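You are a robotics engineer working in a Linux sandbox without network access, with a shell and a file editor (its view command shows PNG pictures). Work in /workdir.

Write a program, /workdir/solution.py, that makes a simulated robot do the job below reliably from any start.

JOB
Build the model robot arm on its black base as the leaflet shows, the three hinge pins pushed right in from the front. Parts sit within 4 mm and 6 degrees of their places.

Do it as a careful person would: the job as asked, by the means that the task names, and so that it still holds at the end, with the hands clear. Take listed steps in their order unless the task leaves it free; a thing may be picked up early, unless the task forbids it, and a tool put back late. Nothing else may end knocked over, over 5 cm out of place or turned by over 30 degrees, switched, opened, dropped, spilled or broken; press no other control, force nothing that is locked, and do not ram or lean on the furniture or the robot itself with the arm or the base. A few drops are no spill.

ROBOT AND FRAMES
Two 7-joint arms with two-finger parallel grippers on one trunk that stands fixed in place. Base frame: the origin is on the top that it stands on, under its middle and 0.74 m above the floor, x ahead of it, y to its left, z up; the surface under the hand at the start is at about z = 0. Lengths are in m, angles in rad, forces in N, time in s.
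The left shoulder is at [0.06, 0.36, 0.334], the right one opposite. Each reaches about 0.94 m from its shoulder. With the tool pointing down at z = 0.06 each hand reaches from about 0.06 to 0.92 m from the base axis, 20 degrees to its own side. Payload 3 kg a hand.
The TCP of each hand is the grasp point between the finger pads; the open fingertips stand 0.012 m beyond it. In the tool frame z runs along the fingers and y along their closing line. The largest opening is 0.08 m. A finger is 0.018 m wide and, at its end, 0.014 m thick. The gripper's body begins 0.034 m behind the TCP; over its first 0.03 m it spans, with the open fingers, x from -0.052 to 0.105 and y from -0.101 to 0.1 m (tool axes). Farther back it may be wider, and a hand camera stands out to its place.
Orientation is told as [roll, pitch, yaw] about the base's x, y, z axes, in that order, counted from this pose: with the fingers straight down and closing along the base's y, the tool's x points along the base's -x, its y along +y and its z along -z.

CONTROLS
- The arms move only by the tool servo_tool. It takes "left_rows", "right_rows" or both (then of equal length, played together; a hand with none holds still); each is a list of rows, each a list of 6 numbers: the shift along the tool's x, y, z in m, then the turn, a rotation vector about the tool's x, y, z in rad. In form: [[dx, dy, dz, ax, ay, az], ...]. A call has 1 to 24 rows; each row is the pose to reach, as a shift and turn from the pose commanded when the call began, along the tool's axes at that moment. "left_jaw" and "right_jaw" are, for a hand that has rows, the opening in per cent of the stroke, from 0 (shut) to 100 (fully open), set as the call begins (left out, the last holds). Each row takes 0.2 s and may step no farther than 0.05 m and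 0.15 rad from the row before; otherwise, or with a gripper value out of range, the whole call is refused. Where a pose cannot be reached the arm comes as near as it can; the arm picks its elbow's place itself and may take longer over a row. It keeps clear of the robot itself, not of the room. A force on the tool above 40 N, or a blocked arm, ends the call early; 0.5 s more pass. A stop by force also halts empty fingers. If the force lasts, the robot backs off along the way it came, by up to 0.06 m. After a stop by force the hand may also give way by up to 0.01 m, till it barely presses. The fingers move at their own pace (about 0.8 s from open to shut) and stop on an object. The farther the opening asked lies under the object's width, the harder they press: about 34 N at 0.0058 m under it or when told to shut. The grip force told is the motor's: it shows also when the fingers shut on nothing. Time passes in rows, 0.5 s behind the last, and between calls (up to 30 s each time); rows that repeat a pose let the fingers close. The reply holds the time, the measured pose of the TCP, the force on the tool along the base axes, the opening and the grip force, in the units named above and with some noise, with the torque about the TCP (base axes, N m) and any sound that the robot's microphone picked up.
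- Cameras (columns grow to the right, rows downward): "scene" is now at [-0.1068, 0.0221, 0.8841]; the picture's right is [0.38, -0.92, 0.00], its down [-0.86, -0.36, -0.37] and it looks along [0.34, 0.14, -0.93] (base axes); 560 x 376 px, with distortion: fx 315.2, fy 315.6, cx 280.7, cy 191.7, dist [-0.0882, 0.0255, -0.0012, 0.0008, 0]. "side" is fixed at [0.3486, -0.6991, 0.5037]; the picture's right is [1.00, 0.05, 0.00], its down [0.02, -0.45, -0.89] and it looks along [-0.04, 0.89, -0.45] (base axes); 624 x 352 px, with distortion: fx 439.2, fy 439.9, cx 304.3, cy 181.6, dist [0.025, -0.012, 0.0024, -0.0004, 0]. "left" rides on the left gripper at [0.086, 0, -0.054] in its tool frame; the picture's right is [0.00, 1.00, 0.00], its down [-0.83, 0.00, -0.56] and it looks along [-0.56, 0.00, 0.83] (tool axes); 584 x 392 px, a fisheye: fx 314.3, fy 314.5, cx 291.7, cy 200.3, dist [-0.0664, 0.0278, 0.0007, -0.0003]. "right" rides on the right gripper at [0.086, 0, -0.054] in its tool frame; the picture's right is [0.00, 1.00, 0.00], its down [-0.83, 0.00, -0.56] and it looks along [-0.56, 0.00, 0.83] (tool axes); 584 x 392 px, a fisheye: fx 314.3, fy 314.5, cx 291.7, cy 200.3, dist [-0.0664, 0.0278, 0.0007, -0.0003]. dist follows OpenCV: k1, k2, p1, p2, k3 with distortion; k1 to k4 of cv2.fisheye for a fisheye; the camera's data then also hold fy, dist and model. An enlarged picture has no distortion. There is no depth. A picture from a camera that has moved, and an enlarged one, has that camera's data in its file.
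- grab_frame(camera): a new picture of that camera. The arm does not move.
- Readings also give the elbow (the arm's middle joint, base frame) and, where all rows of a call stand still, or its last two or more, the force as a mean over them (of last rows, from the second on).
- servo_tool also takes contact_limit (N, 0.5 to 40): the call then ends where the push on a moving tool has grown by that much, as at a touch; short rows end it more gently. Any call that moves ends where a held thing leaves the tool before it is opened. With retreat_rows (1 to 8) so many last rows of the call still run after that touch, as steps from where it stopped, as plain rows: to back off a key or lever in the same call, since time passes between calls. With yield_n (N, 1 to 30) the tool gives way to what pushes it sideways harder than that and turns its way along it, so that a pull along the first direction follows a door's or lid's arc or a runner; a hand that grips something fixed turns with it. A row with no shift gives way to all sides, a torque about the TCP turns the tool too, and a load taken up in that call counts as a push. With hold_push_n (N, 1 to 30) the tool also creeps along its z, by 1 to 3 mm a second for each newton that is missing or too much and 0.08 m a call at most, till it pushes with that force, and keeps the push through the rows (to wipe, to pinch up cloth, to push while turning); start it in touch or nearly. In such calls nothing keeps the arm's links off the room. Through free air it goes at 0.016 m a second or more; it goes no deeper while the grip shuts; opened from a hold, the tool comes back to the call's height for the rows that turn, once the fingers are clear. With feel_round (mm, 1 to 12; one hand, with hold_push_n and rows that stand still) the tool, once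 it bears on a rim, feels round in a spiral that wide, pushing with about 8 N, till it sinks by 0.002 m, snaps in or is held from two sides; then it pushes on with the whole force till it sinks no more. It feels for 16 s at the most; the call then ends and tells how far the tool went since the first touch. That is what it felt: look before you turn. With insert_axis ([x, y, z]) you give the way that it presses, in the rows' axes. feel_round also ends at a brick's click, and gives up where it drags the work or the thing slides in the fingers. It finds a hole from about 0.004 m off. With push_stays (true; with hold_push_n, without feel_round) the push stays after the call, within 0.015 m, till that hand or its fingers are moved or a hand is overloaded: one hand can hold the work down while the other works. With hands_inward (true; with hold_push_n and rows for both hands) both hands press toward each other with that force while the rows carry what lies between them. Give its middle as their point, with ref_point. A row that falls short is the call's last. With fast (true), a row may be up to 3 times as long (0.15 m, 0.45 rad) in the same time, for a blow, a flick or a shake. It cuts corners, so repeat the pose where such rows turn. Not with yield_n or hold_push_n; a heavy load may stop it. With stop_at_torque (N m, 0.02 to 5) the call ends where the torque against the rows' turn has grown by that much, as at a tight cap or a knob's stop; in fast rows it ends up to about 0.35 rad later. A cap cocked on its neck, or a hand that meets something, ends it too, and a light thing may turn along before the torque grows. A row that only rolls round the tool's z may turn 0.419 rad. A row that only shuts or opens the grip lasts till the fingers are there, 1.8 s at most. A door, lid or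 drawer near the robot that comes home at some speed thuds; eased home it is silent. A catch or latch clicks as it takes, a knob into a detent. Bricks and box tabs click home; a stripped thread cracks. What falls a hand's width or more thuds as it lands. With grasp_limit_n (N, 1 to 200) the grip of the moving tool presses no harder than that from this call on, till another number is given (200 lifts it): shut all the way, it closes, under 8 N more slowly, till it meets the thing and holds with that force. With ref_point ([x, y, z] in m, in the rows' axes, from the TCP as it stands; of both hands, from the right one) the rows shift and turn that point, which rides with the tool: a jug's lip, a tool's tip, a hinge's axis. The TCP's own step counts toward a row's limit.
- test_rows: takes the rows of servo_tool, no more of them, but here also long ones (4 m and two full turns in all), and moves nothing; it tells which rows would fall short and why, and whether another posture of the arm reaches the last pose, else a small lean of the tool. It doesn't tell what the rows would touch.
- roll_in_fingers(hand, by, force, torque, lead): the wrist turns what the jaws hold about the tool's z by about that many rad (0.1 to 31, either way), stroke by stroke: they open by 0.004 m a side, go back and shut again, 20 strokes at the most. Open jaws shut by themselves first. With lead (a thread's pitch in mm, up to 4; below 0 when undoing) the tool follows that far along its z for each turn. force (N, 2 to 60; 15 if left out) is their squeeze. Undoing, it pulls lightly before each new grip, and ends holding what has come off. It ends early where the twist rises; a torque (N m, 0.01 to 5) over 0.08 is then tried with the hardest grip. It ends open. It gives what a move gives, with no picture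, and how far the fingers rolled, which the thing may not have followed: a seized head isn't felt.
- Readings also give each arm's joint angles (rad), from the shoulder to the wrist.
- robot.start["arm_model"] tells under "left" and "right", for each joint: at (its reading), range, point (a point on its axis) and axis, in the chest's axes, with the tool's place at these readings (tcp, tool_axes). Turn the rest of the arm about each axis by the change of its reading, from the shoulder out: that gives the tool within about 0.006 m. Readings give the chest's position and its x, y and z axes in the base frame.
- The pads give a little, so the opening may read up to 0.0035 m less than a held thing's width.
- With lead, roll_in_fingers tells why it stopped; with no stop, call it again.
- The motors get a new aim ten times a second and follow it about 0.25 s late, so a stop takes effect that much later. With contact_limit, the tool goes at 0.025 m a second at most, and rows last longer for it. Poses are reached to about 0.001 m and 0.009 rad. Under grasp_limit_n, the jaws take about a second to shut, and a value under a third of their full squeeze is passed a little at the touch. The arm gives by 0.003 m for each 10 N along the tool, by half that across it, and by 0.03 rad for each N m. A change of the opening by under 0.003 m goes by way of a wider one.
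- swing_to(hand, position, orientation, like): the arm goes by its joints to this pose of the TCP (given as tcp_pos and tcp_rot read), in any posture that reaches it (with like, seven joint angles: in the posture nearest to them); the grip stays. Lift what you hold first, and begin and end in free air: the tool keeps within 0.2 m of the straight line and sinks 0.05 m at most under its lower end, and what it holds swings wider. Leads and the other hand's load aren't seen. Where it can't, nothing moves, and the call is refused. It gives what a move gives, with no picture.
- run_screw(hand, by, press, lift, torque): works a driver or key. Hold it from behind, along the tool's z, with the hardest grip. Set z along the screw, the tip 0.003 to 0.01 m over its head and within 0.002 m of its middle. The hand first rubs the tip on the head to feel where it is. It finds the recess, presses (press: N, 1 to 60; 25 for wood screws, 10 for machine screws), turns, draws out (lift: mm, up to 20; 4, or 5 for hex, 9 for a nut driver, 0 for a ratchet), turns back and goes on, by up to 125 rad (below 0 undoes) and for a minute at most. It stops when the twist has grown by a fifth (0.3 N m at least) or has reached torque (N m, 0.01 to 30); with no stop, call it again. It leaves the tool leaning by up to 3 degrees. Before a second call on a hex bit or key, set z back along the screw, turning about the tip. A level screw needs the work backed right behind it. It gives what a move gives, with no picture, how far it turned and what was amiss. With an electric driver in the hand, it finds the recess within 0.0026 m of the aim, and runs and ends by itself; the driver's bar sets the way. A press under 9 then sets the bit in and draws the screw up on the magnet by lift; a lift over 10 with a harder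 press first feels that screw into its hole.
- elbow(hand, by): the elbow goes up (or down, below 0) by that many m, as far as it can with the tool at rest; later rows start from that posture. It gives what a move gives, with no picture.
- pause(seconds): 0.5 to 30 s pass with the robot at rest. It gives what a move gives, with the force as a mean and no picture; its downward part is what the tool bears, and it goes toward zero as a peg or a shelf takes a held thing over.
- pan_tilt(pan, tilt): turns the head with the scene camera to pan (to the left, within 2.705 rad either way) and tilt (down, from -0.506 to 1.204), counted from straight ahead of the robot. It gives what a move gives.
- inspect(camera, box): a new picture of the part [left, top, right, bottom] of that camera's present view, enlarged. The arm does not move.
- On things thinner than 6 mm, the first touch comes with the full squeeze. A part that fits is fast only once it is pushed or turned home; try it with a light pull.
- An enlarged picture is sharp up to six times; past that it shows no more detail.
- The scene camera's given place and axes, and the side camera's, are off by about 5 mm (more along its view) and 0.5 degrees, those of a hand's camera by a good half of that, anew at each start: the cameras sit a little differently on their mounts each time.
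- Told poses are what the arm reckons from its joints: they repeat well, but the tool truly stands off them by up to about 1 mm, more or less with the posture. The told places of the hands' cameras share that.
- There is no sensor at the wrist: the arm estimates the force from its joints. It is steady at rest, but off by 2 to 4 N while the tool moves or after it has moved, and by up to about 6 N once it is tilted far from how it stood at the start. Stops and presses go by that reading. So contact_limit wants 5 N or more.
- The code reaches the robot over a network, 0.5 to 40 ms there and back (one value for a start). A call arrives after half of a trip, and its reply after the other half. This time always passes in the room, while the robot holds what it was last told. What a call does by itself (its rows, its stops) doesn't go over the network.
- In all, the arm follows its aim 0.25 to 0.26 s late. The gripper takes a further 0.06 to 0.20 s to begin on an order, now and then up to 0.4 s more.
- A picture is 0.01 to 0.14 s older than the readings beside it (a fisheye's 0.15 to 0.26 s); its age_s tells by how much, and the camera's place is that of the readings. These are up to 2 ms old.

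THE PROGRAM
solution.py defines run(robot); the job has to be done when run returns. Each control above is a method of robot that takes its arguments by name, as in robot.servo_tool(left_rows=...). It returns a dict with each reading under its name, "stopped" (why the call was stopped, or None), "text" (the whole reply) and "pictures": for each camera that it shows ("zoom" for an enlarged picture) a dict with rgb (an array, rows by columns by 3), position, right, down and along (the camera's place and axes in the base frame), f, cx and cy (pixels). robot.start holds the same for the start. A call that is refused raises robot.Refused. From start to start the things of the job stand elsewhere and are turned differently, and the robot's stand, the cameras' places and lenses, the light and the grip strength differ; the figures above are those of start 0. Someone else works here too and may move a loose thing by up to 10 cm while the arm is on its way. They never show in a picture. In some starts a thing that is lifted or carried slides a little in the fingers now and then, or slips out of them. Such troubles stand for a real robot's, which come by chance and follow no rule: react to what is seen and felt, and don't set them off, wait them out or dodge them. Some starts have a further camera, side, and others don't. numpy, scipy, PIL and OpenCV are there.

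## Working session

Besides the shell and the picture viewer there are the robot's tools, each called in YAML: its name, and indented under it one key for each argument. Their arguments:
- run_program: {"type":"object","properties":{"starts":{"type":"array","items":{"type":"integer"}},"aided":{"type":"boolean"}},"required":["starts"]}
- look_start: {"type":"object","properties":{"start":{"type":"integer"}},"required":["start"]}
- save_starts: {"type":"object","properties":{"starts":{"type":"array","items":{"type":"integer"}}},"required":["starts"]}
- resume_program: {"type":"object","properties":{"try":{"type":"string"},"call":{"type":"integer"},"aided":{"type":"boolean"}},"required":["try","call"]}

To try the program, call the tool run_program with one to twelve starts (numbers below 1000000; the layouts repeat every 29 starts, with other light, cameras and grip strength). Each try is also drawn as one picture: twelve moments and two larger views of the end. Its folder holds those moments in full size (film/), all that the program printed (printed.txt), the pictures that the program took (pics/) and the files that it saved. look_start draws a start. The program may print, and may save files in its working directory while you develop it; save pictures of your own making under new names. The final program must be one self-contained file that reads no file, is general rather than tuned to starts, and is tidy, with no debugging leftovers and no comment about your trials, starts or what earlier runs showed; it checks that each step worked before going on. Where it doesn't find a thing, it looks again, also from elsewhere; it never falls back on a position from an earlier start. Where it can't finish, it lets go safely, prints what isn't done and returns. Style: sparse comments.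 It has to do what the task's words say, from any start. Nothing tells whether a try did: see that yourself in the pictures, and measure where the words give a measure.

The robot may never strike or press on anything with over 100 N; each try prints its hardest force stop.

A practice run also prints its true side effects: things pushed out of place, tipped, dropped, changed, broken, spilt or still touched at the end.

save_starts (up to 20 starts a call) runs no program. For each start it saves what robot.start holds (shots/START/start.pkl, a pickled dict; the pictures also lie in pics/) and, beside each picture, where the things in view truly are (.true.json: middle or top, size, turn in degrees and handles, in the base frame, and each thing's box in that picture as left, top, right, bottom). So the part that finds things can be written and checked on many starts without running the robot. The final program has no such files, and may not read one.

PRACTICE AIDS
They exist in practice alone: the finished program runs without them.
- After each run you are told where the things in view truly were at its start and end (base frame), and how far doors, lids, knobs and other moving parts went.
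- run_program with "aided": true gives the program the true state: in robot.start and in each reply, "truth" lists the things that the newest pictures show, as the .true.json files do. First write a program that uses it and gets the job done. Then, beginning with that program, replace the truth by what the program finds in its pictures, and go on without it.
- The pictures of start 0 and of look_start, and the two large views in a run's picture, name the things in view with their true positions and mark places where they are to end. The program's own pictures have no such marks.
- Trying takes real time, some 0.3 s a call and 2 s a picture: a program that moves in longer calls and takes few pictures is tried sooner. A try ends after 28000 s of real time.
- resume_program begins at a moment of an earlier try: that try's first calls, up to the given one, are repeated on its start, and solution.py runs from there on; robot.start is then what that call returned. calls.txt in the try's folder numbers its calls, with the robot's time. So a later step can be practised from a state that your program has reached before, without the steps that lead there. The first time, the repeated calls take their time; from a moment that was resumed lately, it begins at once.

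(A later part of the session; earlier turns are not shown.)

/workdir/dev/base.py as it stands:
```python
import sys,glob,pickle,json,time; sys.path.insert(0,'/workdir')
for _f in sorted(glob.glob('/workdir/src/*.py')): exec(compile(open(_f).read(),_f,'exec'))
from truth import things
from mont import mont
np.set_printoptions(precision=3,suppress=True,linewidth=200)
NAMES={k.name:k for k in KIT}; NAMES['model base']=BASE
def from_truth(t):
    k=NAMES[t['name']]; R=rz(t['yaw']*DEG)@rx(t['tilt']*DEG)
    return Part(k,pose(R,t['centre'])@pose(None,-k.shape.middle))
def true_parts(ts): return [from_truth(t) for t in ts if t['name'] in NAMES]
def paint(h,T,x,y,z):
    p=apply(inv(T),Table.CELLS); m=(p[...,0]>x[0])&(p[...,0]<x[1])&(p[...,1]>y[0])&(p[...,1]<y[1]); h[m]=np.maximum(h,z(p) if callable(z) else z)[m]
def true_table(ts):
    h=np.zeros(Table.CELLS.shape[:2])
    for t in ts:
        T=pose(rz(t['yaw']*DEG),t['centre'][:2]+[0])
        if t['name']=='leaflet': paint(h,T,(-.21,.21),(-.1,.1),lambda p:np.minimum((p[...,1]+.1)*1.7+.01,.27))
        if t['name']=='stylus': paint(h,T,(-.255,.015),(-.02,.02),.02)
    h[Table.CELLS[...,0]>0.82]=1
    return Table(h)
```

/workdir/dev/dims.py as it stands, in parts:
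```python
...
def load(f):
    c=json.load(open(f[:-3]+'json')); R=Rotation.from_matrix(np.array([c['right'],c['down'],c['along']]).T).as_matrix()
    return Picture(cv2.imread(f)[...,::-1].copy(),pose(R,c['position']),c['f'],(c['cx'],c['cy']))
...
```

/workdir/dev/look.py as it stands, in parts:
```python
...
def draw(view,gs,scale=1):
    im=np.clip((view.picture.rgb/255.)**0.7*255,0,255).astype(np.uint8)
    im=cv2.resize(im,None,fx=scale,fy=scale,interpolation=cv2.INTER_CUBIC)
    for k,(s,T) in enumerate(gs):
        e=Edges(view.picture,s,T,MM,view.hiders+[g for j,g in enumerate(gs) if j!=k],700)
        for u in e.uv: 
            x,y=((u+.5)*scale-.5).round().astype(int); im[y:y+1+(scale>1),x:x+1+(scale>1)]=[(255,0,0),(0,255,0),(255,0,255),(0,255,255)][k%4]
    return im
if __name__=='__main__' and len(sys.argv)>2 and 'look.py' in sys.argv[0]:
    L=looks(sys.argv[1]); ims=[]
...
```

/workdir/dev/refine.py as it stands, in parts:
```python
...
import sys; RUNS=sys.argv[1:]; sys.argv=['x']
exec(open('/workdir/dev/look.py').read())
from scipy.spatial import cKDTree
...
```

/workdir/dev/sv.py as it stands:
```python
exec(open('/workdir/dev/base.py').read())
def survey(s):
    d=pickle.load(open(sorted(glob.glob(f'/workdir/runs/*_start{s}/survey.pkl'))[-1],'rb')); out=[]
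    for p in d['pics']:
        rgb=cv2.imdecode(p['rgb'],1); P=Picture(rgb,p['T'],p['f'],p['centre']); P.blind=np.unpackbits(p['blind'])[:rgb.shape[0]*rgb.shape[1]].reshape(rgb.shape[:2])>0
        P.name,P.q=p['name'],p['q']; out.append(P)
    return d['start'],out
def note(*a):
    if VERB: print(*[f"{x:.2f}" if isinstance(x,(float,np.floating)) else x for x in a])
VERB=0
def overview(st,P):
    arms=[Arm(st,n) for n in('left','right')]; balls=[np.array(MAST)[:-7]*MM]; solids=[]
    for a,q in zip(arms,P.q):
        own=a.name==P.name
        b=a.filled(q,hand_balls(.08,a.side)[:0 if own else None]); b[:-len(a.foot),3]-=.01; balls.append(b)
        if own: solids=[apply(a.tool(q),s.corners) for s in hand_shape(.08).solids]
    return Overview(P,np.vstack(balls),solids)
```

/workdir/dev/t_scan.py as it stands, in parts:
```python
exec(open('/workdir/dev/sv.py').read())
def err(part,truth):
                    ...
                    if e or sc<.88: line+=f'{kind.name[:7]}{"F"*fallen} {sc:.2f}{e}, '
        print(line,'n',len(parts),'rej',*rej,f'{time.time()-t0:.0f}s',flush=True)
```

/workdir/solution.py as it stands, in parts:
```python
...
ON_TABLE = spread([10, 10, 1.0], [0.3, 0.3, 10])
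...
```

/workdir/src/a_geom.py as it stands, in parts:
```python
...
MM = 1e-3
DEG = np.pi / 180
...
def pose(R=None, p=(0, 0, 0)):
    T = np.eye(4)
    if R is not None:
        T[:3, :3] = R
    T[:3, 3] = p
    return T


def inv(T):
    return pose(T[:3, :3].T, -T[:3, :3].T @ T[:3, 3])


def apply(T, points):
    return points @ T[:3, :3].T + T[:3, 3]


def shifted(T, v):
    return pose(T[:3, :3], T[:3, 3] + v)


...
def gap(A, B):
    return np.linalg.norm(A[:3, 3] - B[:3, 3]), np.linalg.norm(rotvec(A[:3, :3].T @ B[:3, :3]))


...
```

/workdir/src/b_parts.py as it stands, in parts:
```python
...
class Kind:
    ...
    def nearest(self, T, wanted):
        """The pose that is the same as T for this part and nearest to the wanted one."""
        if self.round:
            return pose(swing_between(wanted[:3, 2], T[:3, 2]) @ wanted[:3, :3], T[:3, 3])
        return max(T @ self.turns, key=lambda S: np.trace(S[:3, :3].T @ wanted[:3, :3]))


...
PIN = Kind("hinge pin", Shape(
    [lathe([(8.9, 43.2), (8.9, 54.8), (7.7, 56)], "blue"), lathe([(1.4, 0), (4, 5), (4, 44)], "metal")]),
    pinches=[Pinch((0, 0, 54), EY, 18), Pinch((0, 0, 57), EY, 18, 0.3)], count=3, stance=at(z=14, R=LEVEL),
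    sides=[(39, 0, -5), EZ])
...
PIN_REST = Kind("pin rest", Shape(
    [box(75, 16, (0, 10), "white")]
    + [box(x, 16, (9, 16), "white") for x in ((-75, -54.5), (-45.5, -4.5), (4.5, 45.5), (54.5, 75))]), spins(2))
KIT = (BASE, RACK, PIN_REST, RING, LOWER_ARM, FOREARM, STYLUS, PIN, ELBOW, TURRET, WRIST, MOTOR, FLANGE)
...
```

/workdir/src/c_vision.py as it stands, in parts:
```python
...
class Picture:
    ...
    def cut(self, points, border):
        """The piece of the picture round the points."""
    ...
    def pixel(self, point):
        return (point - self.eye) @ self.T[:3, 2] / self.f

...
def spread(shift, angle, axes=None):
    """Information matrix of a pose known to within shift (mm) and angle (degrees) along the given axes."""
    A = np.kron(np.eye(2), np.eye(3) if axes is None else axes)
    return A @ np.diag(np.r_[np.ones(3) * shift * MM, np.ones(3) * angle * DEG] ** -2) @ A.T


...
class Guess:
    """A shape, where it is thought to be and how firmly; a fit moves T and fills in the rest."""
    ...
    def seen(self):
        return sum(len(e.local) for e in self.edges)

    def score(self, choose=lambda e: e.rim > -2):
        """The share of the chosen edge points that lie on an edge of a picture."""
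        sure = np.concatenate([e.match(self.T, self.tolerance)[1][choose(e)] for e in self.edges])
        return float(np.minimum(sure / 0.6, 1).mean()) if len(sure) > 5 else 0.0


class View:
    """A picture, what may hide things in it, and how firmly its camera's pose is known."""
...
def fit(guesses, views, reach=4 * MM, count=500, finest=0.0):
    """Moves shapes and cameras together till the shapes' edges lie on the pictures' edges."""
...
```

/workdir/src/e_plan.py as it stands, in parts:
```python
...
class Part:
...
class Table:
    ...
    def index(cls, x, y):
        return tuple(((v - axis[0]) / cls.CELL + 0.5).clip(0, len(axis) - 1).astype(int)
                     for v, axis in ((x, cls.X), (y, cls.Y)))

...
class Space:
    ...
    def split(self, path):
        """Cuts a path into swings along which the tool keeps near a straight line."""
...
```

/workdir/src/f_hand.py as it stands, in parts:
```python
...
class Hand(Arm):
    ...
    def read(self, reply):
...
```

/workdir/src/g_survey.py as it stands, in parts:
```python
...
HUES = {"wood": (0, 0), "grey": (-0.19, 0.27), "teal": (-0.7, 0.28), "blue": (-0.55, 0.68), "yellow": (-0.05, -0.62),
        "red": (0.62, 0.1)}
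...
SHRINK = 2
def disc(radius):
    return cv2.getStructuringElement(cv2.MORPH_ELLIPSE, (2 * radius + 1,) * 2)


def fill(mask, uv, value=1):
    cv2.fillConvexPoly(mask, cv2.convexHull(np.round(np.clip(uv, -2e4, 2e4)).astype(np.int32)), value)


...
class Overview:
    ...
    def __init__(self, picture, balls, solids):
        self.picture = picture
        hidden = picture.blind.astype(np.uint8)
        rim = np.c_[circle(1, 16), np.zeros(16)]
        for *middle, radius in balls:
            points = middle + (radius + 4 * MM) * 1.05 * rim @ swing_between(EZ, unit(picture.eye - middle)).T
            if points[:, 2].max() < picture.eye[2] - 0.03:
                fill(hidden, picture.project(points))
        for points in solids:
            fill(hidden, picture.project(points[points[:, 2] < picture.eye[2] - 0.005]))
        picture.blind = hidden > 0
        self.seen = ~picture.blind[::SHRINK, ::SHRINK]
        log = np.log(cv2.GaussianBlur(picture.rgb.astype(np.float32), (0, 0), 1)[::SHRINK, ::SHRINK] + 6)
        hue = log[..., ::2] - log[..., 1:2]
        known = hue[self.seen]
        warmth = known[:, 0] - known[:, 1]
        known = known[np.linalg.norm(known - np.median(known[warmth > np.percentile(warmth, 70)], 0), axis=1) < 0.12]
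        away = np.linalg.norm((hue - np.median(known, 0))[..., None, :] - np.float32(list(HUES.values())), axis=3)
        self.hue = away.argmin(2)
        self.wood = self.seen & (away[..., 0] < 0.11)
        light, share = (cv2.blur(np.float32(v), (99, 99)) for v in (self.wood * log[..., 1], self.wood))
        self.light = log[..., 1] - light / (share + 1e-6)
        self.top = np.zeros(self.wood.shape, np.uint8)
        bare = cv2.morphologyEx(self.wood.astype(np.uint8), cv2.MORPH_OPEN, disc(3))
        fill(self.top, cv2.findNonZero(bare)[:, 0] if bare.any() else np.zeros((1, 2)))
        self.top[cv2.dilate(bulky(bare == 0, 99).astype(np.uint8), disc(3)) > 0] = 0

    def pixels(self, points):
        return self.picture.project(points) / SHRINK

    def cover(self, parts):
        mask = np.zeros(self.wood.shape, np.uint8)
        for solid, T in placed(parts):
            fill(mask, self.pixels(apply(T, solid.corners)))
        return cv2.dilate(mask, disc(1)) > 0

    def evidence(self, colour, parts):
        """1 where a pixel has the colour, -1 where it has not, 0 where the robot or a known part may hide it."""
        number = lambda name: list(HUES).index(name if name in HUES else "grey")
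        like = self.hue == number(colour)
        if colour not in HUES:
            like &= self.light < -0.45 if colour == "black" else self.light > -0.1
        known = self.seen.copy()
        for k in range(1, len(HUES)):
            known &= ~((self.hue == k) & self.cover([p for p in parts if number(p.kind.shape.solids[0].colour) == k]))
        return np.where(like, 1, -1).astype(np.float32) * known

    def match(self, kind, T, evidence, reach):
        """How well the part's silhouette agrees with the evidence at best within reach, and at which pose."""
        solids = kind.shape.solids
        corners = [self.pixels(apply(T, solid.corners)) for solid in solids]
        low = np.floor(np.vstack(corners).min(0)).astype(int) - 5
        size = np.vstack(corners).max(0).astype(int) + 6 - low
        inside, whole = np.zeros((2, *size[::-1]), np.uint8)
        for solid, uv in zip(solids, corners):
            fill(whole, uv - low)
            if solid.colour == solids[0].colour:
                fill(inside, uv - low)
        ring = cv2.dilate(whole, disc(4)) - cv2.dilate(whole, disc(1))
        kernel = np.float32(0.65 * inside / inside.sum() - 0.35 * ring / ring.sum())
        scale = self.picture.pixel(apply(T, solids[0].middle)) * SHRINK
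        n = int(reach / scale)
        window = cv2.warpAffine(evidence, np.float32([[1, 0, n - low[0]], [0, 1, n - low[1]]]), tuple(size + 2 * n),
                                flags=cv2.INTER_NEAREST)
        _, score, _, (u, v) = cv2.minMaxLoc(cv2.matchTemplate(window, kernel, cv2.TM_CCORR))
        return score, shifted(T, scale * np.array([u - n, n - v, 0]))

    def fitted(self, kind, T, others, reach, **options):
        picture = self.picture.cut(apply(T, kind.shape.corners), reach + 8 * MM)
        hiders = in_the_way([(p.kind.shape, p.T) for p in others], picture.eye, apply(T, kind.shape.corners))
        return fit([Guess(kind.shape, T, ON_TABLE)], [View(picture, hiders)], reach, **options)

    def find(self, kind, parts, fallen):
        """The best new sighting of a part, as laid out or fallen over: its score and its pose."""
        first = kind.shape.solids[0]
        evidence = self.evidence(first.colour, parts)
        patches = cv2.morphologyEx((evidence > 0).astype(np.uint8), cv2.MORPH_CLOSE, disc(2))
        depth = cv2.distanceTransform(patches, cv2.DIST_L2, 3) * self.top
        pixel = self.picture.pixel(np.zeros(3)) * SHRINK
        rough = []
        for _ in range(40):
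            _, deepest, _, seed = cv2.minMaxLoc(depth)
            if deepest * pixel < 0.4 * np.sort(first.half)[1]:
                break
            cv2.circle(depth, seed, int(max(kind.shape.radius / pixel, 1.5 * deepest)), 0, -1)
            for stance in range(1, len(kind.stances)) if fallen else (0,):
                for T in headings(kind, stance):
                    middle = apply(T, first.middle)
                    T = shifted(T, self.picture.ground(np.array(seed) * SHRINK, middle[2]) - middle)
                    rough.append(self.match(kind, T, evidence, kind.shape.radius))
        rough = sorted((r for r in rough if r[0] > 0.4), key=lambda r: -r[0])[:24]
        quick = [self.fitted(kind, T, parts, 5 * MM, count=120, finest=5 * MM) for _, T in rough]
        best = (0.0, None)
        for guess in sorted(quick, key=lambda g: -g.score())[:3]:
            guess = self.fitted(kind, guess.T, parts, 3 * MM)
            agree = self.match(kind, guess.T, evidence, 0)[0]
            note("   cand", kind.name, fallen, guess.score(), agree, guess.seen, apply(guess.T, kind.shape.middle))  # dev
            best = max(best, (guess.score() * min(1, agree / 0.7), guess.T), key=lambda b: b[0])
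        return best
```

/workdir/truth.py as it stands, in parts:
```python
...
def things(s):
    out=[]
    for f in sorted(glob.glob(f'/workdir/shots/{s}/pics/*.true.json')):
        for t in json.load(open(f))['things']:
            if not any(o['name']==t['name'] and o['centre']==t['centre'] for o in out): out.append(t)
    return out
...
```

View /tmp/a.png

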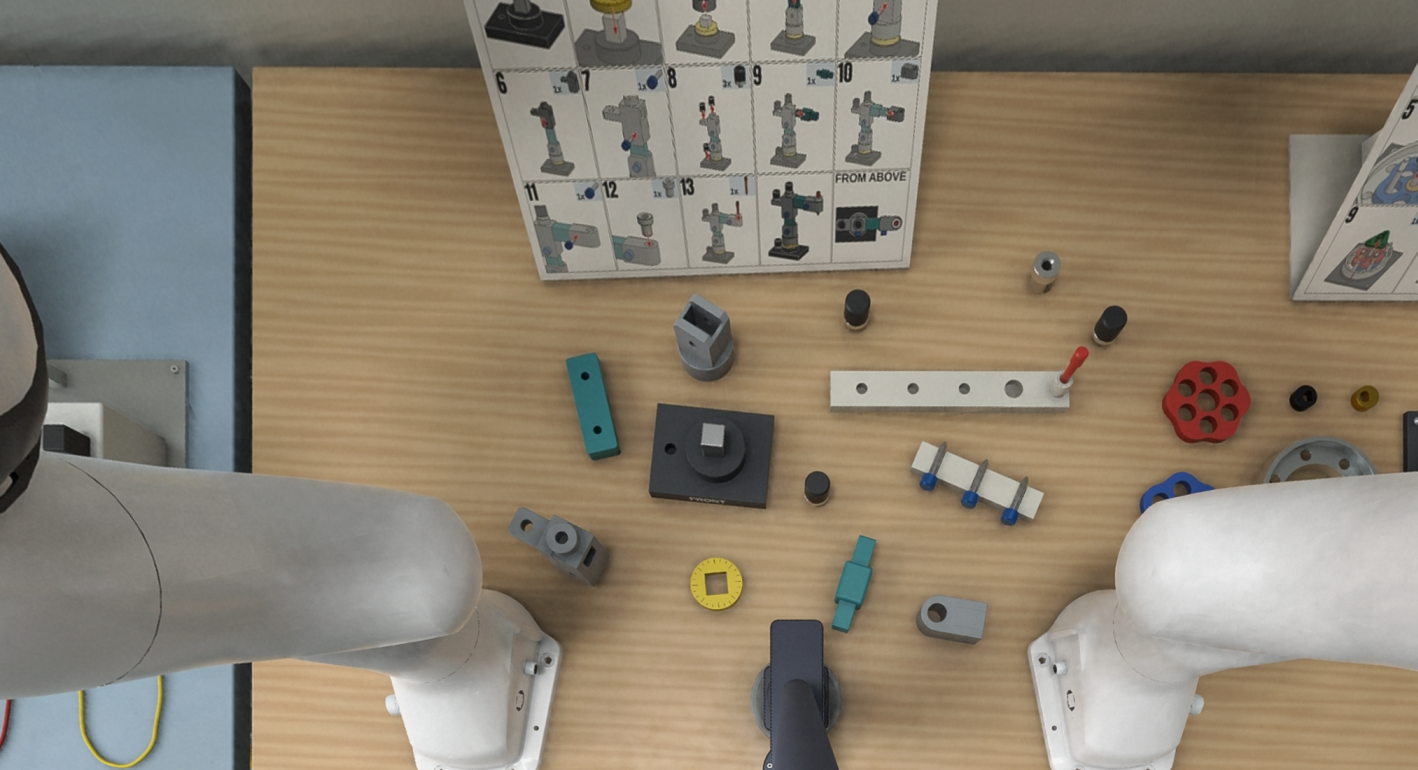

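```bash
cd /workdir && export OMP_NUM_THREADS=1 OPENBLAS_NUM_THREADS=1 && python - <<'E'
import re
p='/workdir/src/g_survey.py'; s=open(p).read()
a=s.index("    def evidence(self"); b=s.index("    def fitted(self")
s=s[:a]+'''    def evidence(self, colour, parts):
        """Two layers: has the colour, and is not wood; 1 for yes, -1 for no, 0 where something may hide it."""
        number = lambda name: list(HUES).index(name if name in HUES else "grey")
        like = self.hue == number(colour)
        if colour == "black":
            like = like & (self.light < -0.45) | (self.hue == 0) & ~self.wood & (self.light < -0.8)
        elif colour == "white":
            like &= self.light > -0.1
        known = self.seen.copy()
        for k in range(1, len(HUES)):
            known &= ~((self.hue == k) & self.cover([p for p in parts if number(p.kind.shape.solids[0].colour) == k]))
        return np.dstack([np.where(like, 1, -1) * known, np.where(self.wood, -1, 1) * self.seen]).astype(np.float32)

    def match(self, kind, T, evidence, reach):
        """How well the part's silhouette agrees with the evidence at best within reach, and at which pose."""
        solids = kind.shape.solids
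        corners = [self.pixels(apply(T, solid.corners)) for solid in solids]
        low = np.floor(np.vstack(corners).min(0)).astype(int) - 5
        size = np.vstack(corners).max(0).astype(int) + 6 - low
        inside, whole = np.zeros((2, *size[::-1]), np.uint8)
        for solid, uv in zip(solids, corners):
            fill(whole, uv - low)
            if solid.colour == solids[0].colour:
                fill(inside, uv - low)
        ring = cv2.dilate(whole, disc(4)) - cv2.dilate(whole, disc(1))
        kernel = np.float32(np.dstack([0.5 * inside / inside.sum() - 0.3 * ring / ring.sum(), 0.2 * whole / whole.sum()]))
        scale = self.picture.pixel(apply(T, solids[0].middle)) * SHRINK
        n = int(reach / scale)
        window = cv2.warpAffine(evidence, np.float32([[1, 0, n - low[0]], [0, 1, n - low[1]]]), tuple(size + 2 * n),
                                flags=cv2.INTER_NEAREST)
        _, score, _, (u, v) = cv2.minMaxLoc(cv2.matchTemplate(window, kernel, cv2.TM_CCORR))
        return score, shifted(T, scale * np.array([u - n, n - v, 0]))

'''+s[b:]
s=s.replace("(evidence > 0).astype(np.uint8), cv2.MORPH_CLOSE","(evidence[..., 0] > 0).astype(np.uint8), cv2.MORPH_CLOSE")
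s=s.replace("        self.light = log[..., 1] - light / (share + 1e-6)\n","        self.light = log[..., 1] - light / (share + 1e-6)\n        self.wood &= self.light > -0.8\n")
s=s.replace("rough = sorted((r for r in rough if r[0] > 0.4), key=lambda r: -r[0])[:24]","rough = sorted((r for r in rough if r[0] > 0.3), key=lambda r: -r[0])[:30]")
s=s.replace('''            note("   cand", kind.name, fallen, guess.score(), agree, guess.seen, apply(guess.T, kind.shape.middle))  # dev
''','''            cand(kind, fallen, guess, agree)  # dev
''')
s=s.replace("min(1, agree / 0.7)","min(1, agree / 0.5)")
open(p,'w').write(s)
E
cat > dev/t_stat.py <<'E'
exec(open('/workdir/dev/sv.py').read())
def err(part,truth):
    c=[t for t in truth if t.kind is part.kind]
    if not c: return -1,0
    t=min(c,key=lambda t:np.linalg.norm(t.middle-part.middle))
    return np.linalg.norm(t.middle-part.middle)*1e3,gap(part.kind.nearest(part.T,t.T),t.T)[1]/DEG
rows=[]
def cand(kind,fallen,g,agree):
    rows.append((s,P.name,kind.name,fallen,g.score(),agree,g.seen,*err(Part(kind,g.T),truth),g.T,call))
call=0
for s in map(int,sys.argv[2:]):
    st,ps=survey(s); truth=true_parts(things(s%29))
    for P in ps:
        t0=time.time(); o=overview(st,P); parts=[]
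        for fallen in (False,True):
            for kind in KIT:
                while sum(p.kind is kind for p in parts)<kind.count:
                    call+=1; sc,T=o.find(kind,parts,fallen)
                    if T is None or sc<.72: break
                    parts.append(Part(kind,T))
        print(s,P.name,len(parts),f'{time.time()-t0:.0f}s',end='; ',flush=True)
pickle.dump(rows,open(f'/tmp/stat{sys.argv[1]}.pkl','wb'))
E
(python dev/t_stat.py 0 0 1 2 3 4 6 & python dev/t_stat.py 1 7 8 9 39 51 46; wait)
cat > dev/t_stat2.py <<'E'
import pickle,numpy as np,collections
R=pickle.load(open('/tmp/stat0.pkl','rb'))+pickle.load(open('/tmp/stat1.pkl','rb'))
best={}
for r in R:
    k=(r[0],r[-1]); sc=r[4]*min(1,r[5]/.5)
    if k not in best or sc>best[k][0]: best[k]=(sc,r)
by=collections.defaultdict(list)
for sc,r in best.values(): by[r[2]].append(r)
for k,rs in by.items():
    T=[r for r in rs if r[7]<20 and r[8]<8]; F=[r for r in rs if not(r[7]<20 and r[8]<8)]
    if T[0][7]<0: 
        print(k,' '.join(f'{r[1][0]}{r[4]:.2f}/{r[5]:.2f}' for r in rs if r[4]>.5)); continue
    e=np.array([r[4] for r in T]);a=np.array([r[5] for r in T])
    print(k,len(T),'edge',np.percentile(e,[0,10,50]).round(2),'agree',np.percentile(a,[0,10,50]).round(2),'LOW',' '.join(f'{r[0]}{r[1][0]}:{r[4]:.2f}/{r[5]:.2f}/{r[6]}' for r in T if r[4]<.78 or r[5]<.5))
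    print('    false',' '.join(f'{r[0]}{r[1][0]}{"F"*r[3]}:{r[4]:.2f}/{r[5]:.2f}/{r[6]}({r[7]:.0f},{r[8]:.0f})' for r in F if r[4]*min(1,r[5]/.5)>.62))
E
python dev/t_stat2.py
```

```text
7 scene 17 9s; 0 scene 14 9s; 7 left 2 2s; 0 left 3 4s; 7 right 7 10s; 0 right 8 12s; 8 scene 15 10s; 8 left 2 2s; 1 scene 16 10s; 1 left 2 1s; 8 right 11 8s; 1 right 12 7s; 9 scene 14 9s; 2 scene 13 8s; 9 left 3 1s; 2 left 3 3s; 9 right 10 7s; 39 scene 14 8s; 2 right 6 14s; 39 left 3 3s; 3 scene 15 7s; 39 right 11 5s; 3 left 2 1s; 3 right 10 5s; 51 scene 16 10s; 51 left 0 2s; 4 scene 16 8s; 4 left 4 3s; 51 right 12 7s; 4 right 9 10s; 46 scene 13 10s; 46 left 8 4s; 6 scene 15 8s; 6 left 4 2s; 46 right 4 13s; 6 right 7 10s; base 22 edge [0.76 0.85 0.93] agree [0.38 0.42 0.87] LOW 2l:0.88/0.40/173 3r:0.76/0.59/206 4r:0.98/0.38/143 6l:0.99/0.40/147
    false 8l:0.98/0.37/127(5,180)
parts rack s0.91/0.71 r0.87/0.65 s0.88/0.73 r0.86/0.73 s0.87/0.72 r0.71/0.79 s0.88/0.74 r0.84/0.85 s0.89/0.74 r0.91/0.71 s0.91/0.71 r0.86/0.78 s0.92/0.73 r0.63/0.79 s0.93/0.71 r0.87/0.72 s0.90/0.75 r0.88/0.77 s0.90/0.75 r0.82/0.61 s0.89/0.73 r0.75/0.68 s0.87/0.74 l0.57/0.51 r0.71/0.65
pin rest s0.78/0.65 r0.75/0.76 s0.65/0.63 r0.89/0.85 s0.76/0.66 r0.90/0.85 s0.68/0.63 r0.90/0.87 s0.76/0.62 r0.74/0.75 s0.75/0.61 r0.79/0.77 s0.77/0.73 r0.82/0.89 s0.75/0.64 r0.80/0.78 s0.78/0.65 r0.89/0.83 s0.74/0.61 r0.74/0.80 s0.70/0.65 r0.86/0.74 s0.67/0.67 r0.70/0.43
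dial ring 11 edge [0.92 0.93 0.98] agree [0.45 0.67 0.78] LOW 39l:0.93/0.45/98
    false 
lower arm 24 edge [0.79 0.86 0.95] agree [0.33 0.57 0.81] LOW 4l:0.92/0.33/97 4r:0.82/0.35/134
    false 
forearm 19 edge [0.77 0.79 0.86] agree [0.54 0.61 0.74] LOW 6r:0.77/0.59/195
    false 0s:0.89/0.77/246(9,180) 3s:0.97/0.70/128(14,180) 8r:0.84/0.78/183(2,180) 51r:0.74/0.75/229(2,180)
stylus 20 edge [0.61 0.63 0.82] agree [0.43 0.51 0.57] LOW 3r:0.75/0.52/77 6r:0.61/0.47/79 7r:0.63/0.56/111 9r:0.74/0.43/67 46r:0.63/0.52/111
    false 
hinge pin 39 edge [0.68 0.72 0.79] agree [0.51 0.53 0.59] LOW 0s:0.68/0.51/63 1r:0.72/0.57/61 4s:0.77/0.61/81 6s:0.72/0.57/73 7s:0.77/0.55/77 7s:0.77/0.52/64 8s:0.72/0.56/71 8s:0.70/0.59/84 8r:0.70/0.57/71 9s:0.73/0.59/71 9r:0.74/0.54/67 39r:0.73/0.54/79
    false 0s:0.63/0.51/80(8,10) 2s:0.64/0.53/46(22,85) 7s:0.67/0.53/56(15,68) 8rF:0.71/0.61/28(23,90) 9sF:0.65/0.52/50(24,88) 9rF:0.65/0.52/35(25,90) 39rF:0.64/0.55/25(23,90) 46l:0.73/0.47/42(6,8) 46lF:0.72/0.46/58(9,14)
elbow housing 20 edge [0.72 0.84 0.89] agree [0.58 0.61 0.84] LOW 3l:0.72/0.62/188
    false 51sF:0.84/0.90/334(10,180) 51lF:0.83/0.41/190(4,180)
turret 20 edge [0.72 0.79 0.88] agree [0.38 0.69 0.86] LOW 2l:0.72/0.82/220 6l:0.76/0.70/213 7l:0.84/0.38/88
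    false 
wrist housing 24 edge [0.73 0.78 0.92] agree [0.61 0.69 0.85] LOW 1r:0.73/0.85/203 2r:0.78/0.85/147 51r:0.77/0.87/259
    false 46l:0.65/0.51/170(315,74) 46lF:0.87/0.57/74(322,131)
axis motor 68 edge [0.67 0.81 0.88] agree [0.41 0.47 0.69] LOW 0r:0.67/0.49/73 1r:0.84/0.48/48 2s:0.96/0.48/43 2r:0.94/0.42/28 3r:0.76/0.55/106 3r:0.74/0.56/108 4r:1.00/0.45/21 7r:0.78/0.52/106 8r:0.99/0.43/41 9r:0.98/0.42/42 39s:0.84/0.41/54 51r:1.00/0.43/42 51r:1.00/0.43/35
    false 0rF:0.73/0.62/68(159,90) 7rF:0.94/0.41/17(255,90) 46rF:0.85/0.46/13(293,90) 46rF:0.82/0.44/7(293,90) 46rF:0.82/0.42/8(291,90)
tool flange 21 edge [0.39 0.79 0.89] agree [0.46 0.49 0.65] LOW 0s:0.86/0.49/148 0r:0.89/0.46/156 1s:0.86/0.50/147 3s:0.79/0.46/151 7r:0.67/0.79/137 8s:0.83/0.49/147 46r:0.39/0.61/124
    false 
```

```bash
cd /workdir && export OMP_NUM_THREADS=1 OPENBLAS_NUM_THREADS=1 && cat > /tmp/v1.py <<'E'
exec(open('/workdir/dev/sv.py').read())
exec(open('/workdir/dev/look.py').read().split("if __name__")[0].split("\n",2)[2])
def cand(*a): pass
ims=[]
for s,k in ((8,2),(8,0),(9,2),(2,0)):
    st,ps=survey(s); P=ps[k]; o=overview(st,P); truth=true_parts(things(s%29))
    sc,T=o.find(PIN_REST,[],False)
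    pins=[p for p in truth if p.kind is PIN]
    c=np.mean([apply(p.T,np.array([0,0,.025])) for p in pins],0); d=T[:3,3]-c; d[2]=0
    gs=[Guess(PIN_REST.shape,T,ON_TABLE)]+[Guess(PIN.shape,shifted(p.T,d),spread([10,10,3],[3,3,10])) for p in pins]
    v=View(P.cut(apply(T,PIN_REST.shape.corners),.04)); fit(gs,[v],5*MM)
    print(s,k,sc,[round(g.score(),2) for g in gs]); 
    for g in gs[1:]: L=inv(gs[0].T)@g.T; print('   ',L[:3,3]*1e3,L[:3,2])
    im=draw(v,[(g.shape,g.T) for g in gs],2); ims.append(cv2.resize(im,(500,int(500*im.shape[0]/im.shape[1]))))
H=max(i.shape[0] for i in ims)
cv2.imwrite('/tmp/a.png',np.hstack([np.pad(i,((0,H-i.shape[0]),(0,0),(0,0))) for i in ims[:3]])[...,::-1])
E
python /tmp/v1.py
```

```text
8 2 0.7366789375038612 [0.91, 0.88, 0.73, 0.76]
    [ 50.154 -26.273  14.03 ] [ 0.014  1.    -0.021]
    [  1.567 -26.14   13.957] [-0.032  0.999  0.008]
    [-50.545 -26.171  14.284] [ 0.018  1.    -0.006]
8 0 0.4714471654980304 [0.56, 0.23, 0.22, 0.23]
    [ 49.585 -28.75   15.001] [-0.009  1.    -0.022]
    [  0.054 -28.838  15.093] [-0.021  0.999 -0.028]
    [-46.98  -28.769  14.969] [-0.052  0.998 -0.023]
9 2 0.8844586275264286 [0.97, 0.8, 0.75, 0.72]
    [ 49.843 -25.334  13.644] [0.02 1.   0.  ]
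    [ -0.671 -25.161  14.885] [ 0.008  0.999 -0.033]
    [-51.061 -25.488  13.962] [ 0.027  1.    -0.011]
2 0 0.7607197398798697 [0.93, 0.83, 0.87, 0.84]
    [ 50.241 -25.616  14.172] [ 0.004  1.    -0.02 ]
    [ -0.071 -25.531  13.943] [-0.009  1.    -0.011]
    [-49.952 -25.628  14.068] [-0.005  1.    -0.014]
```

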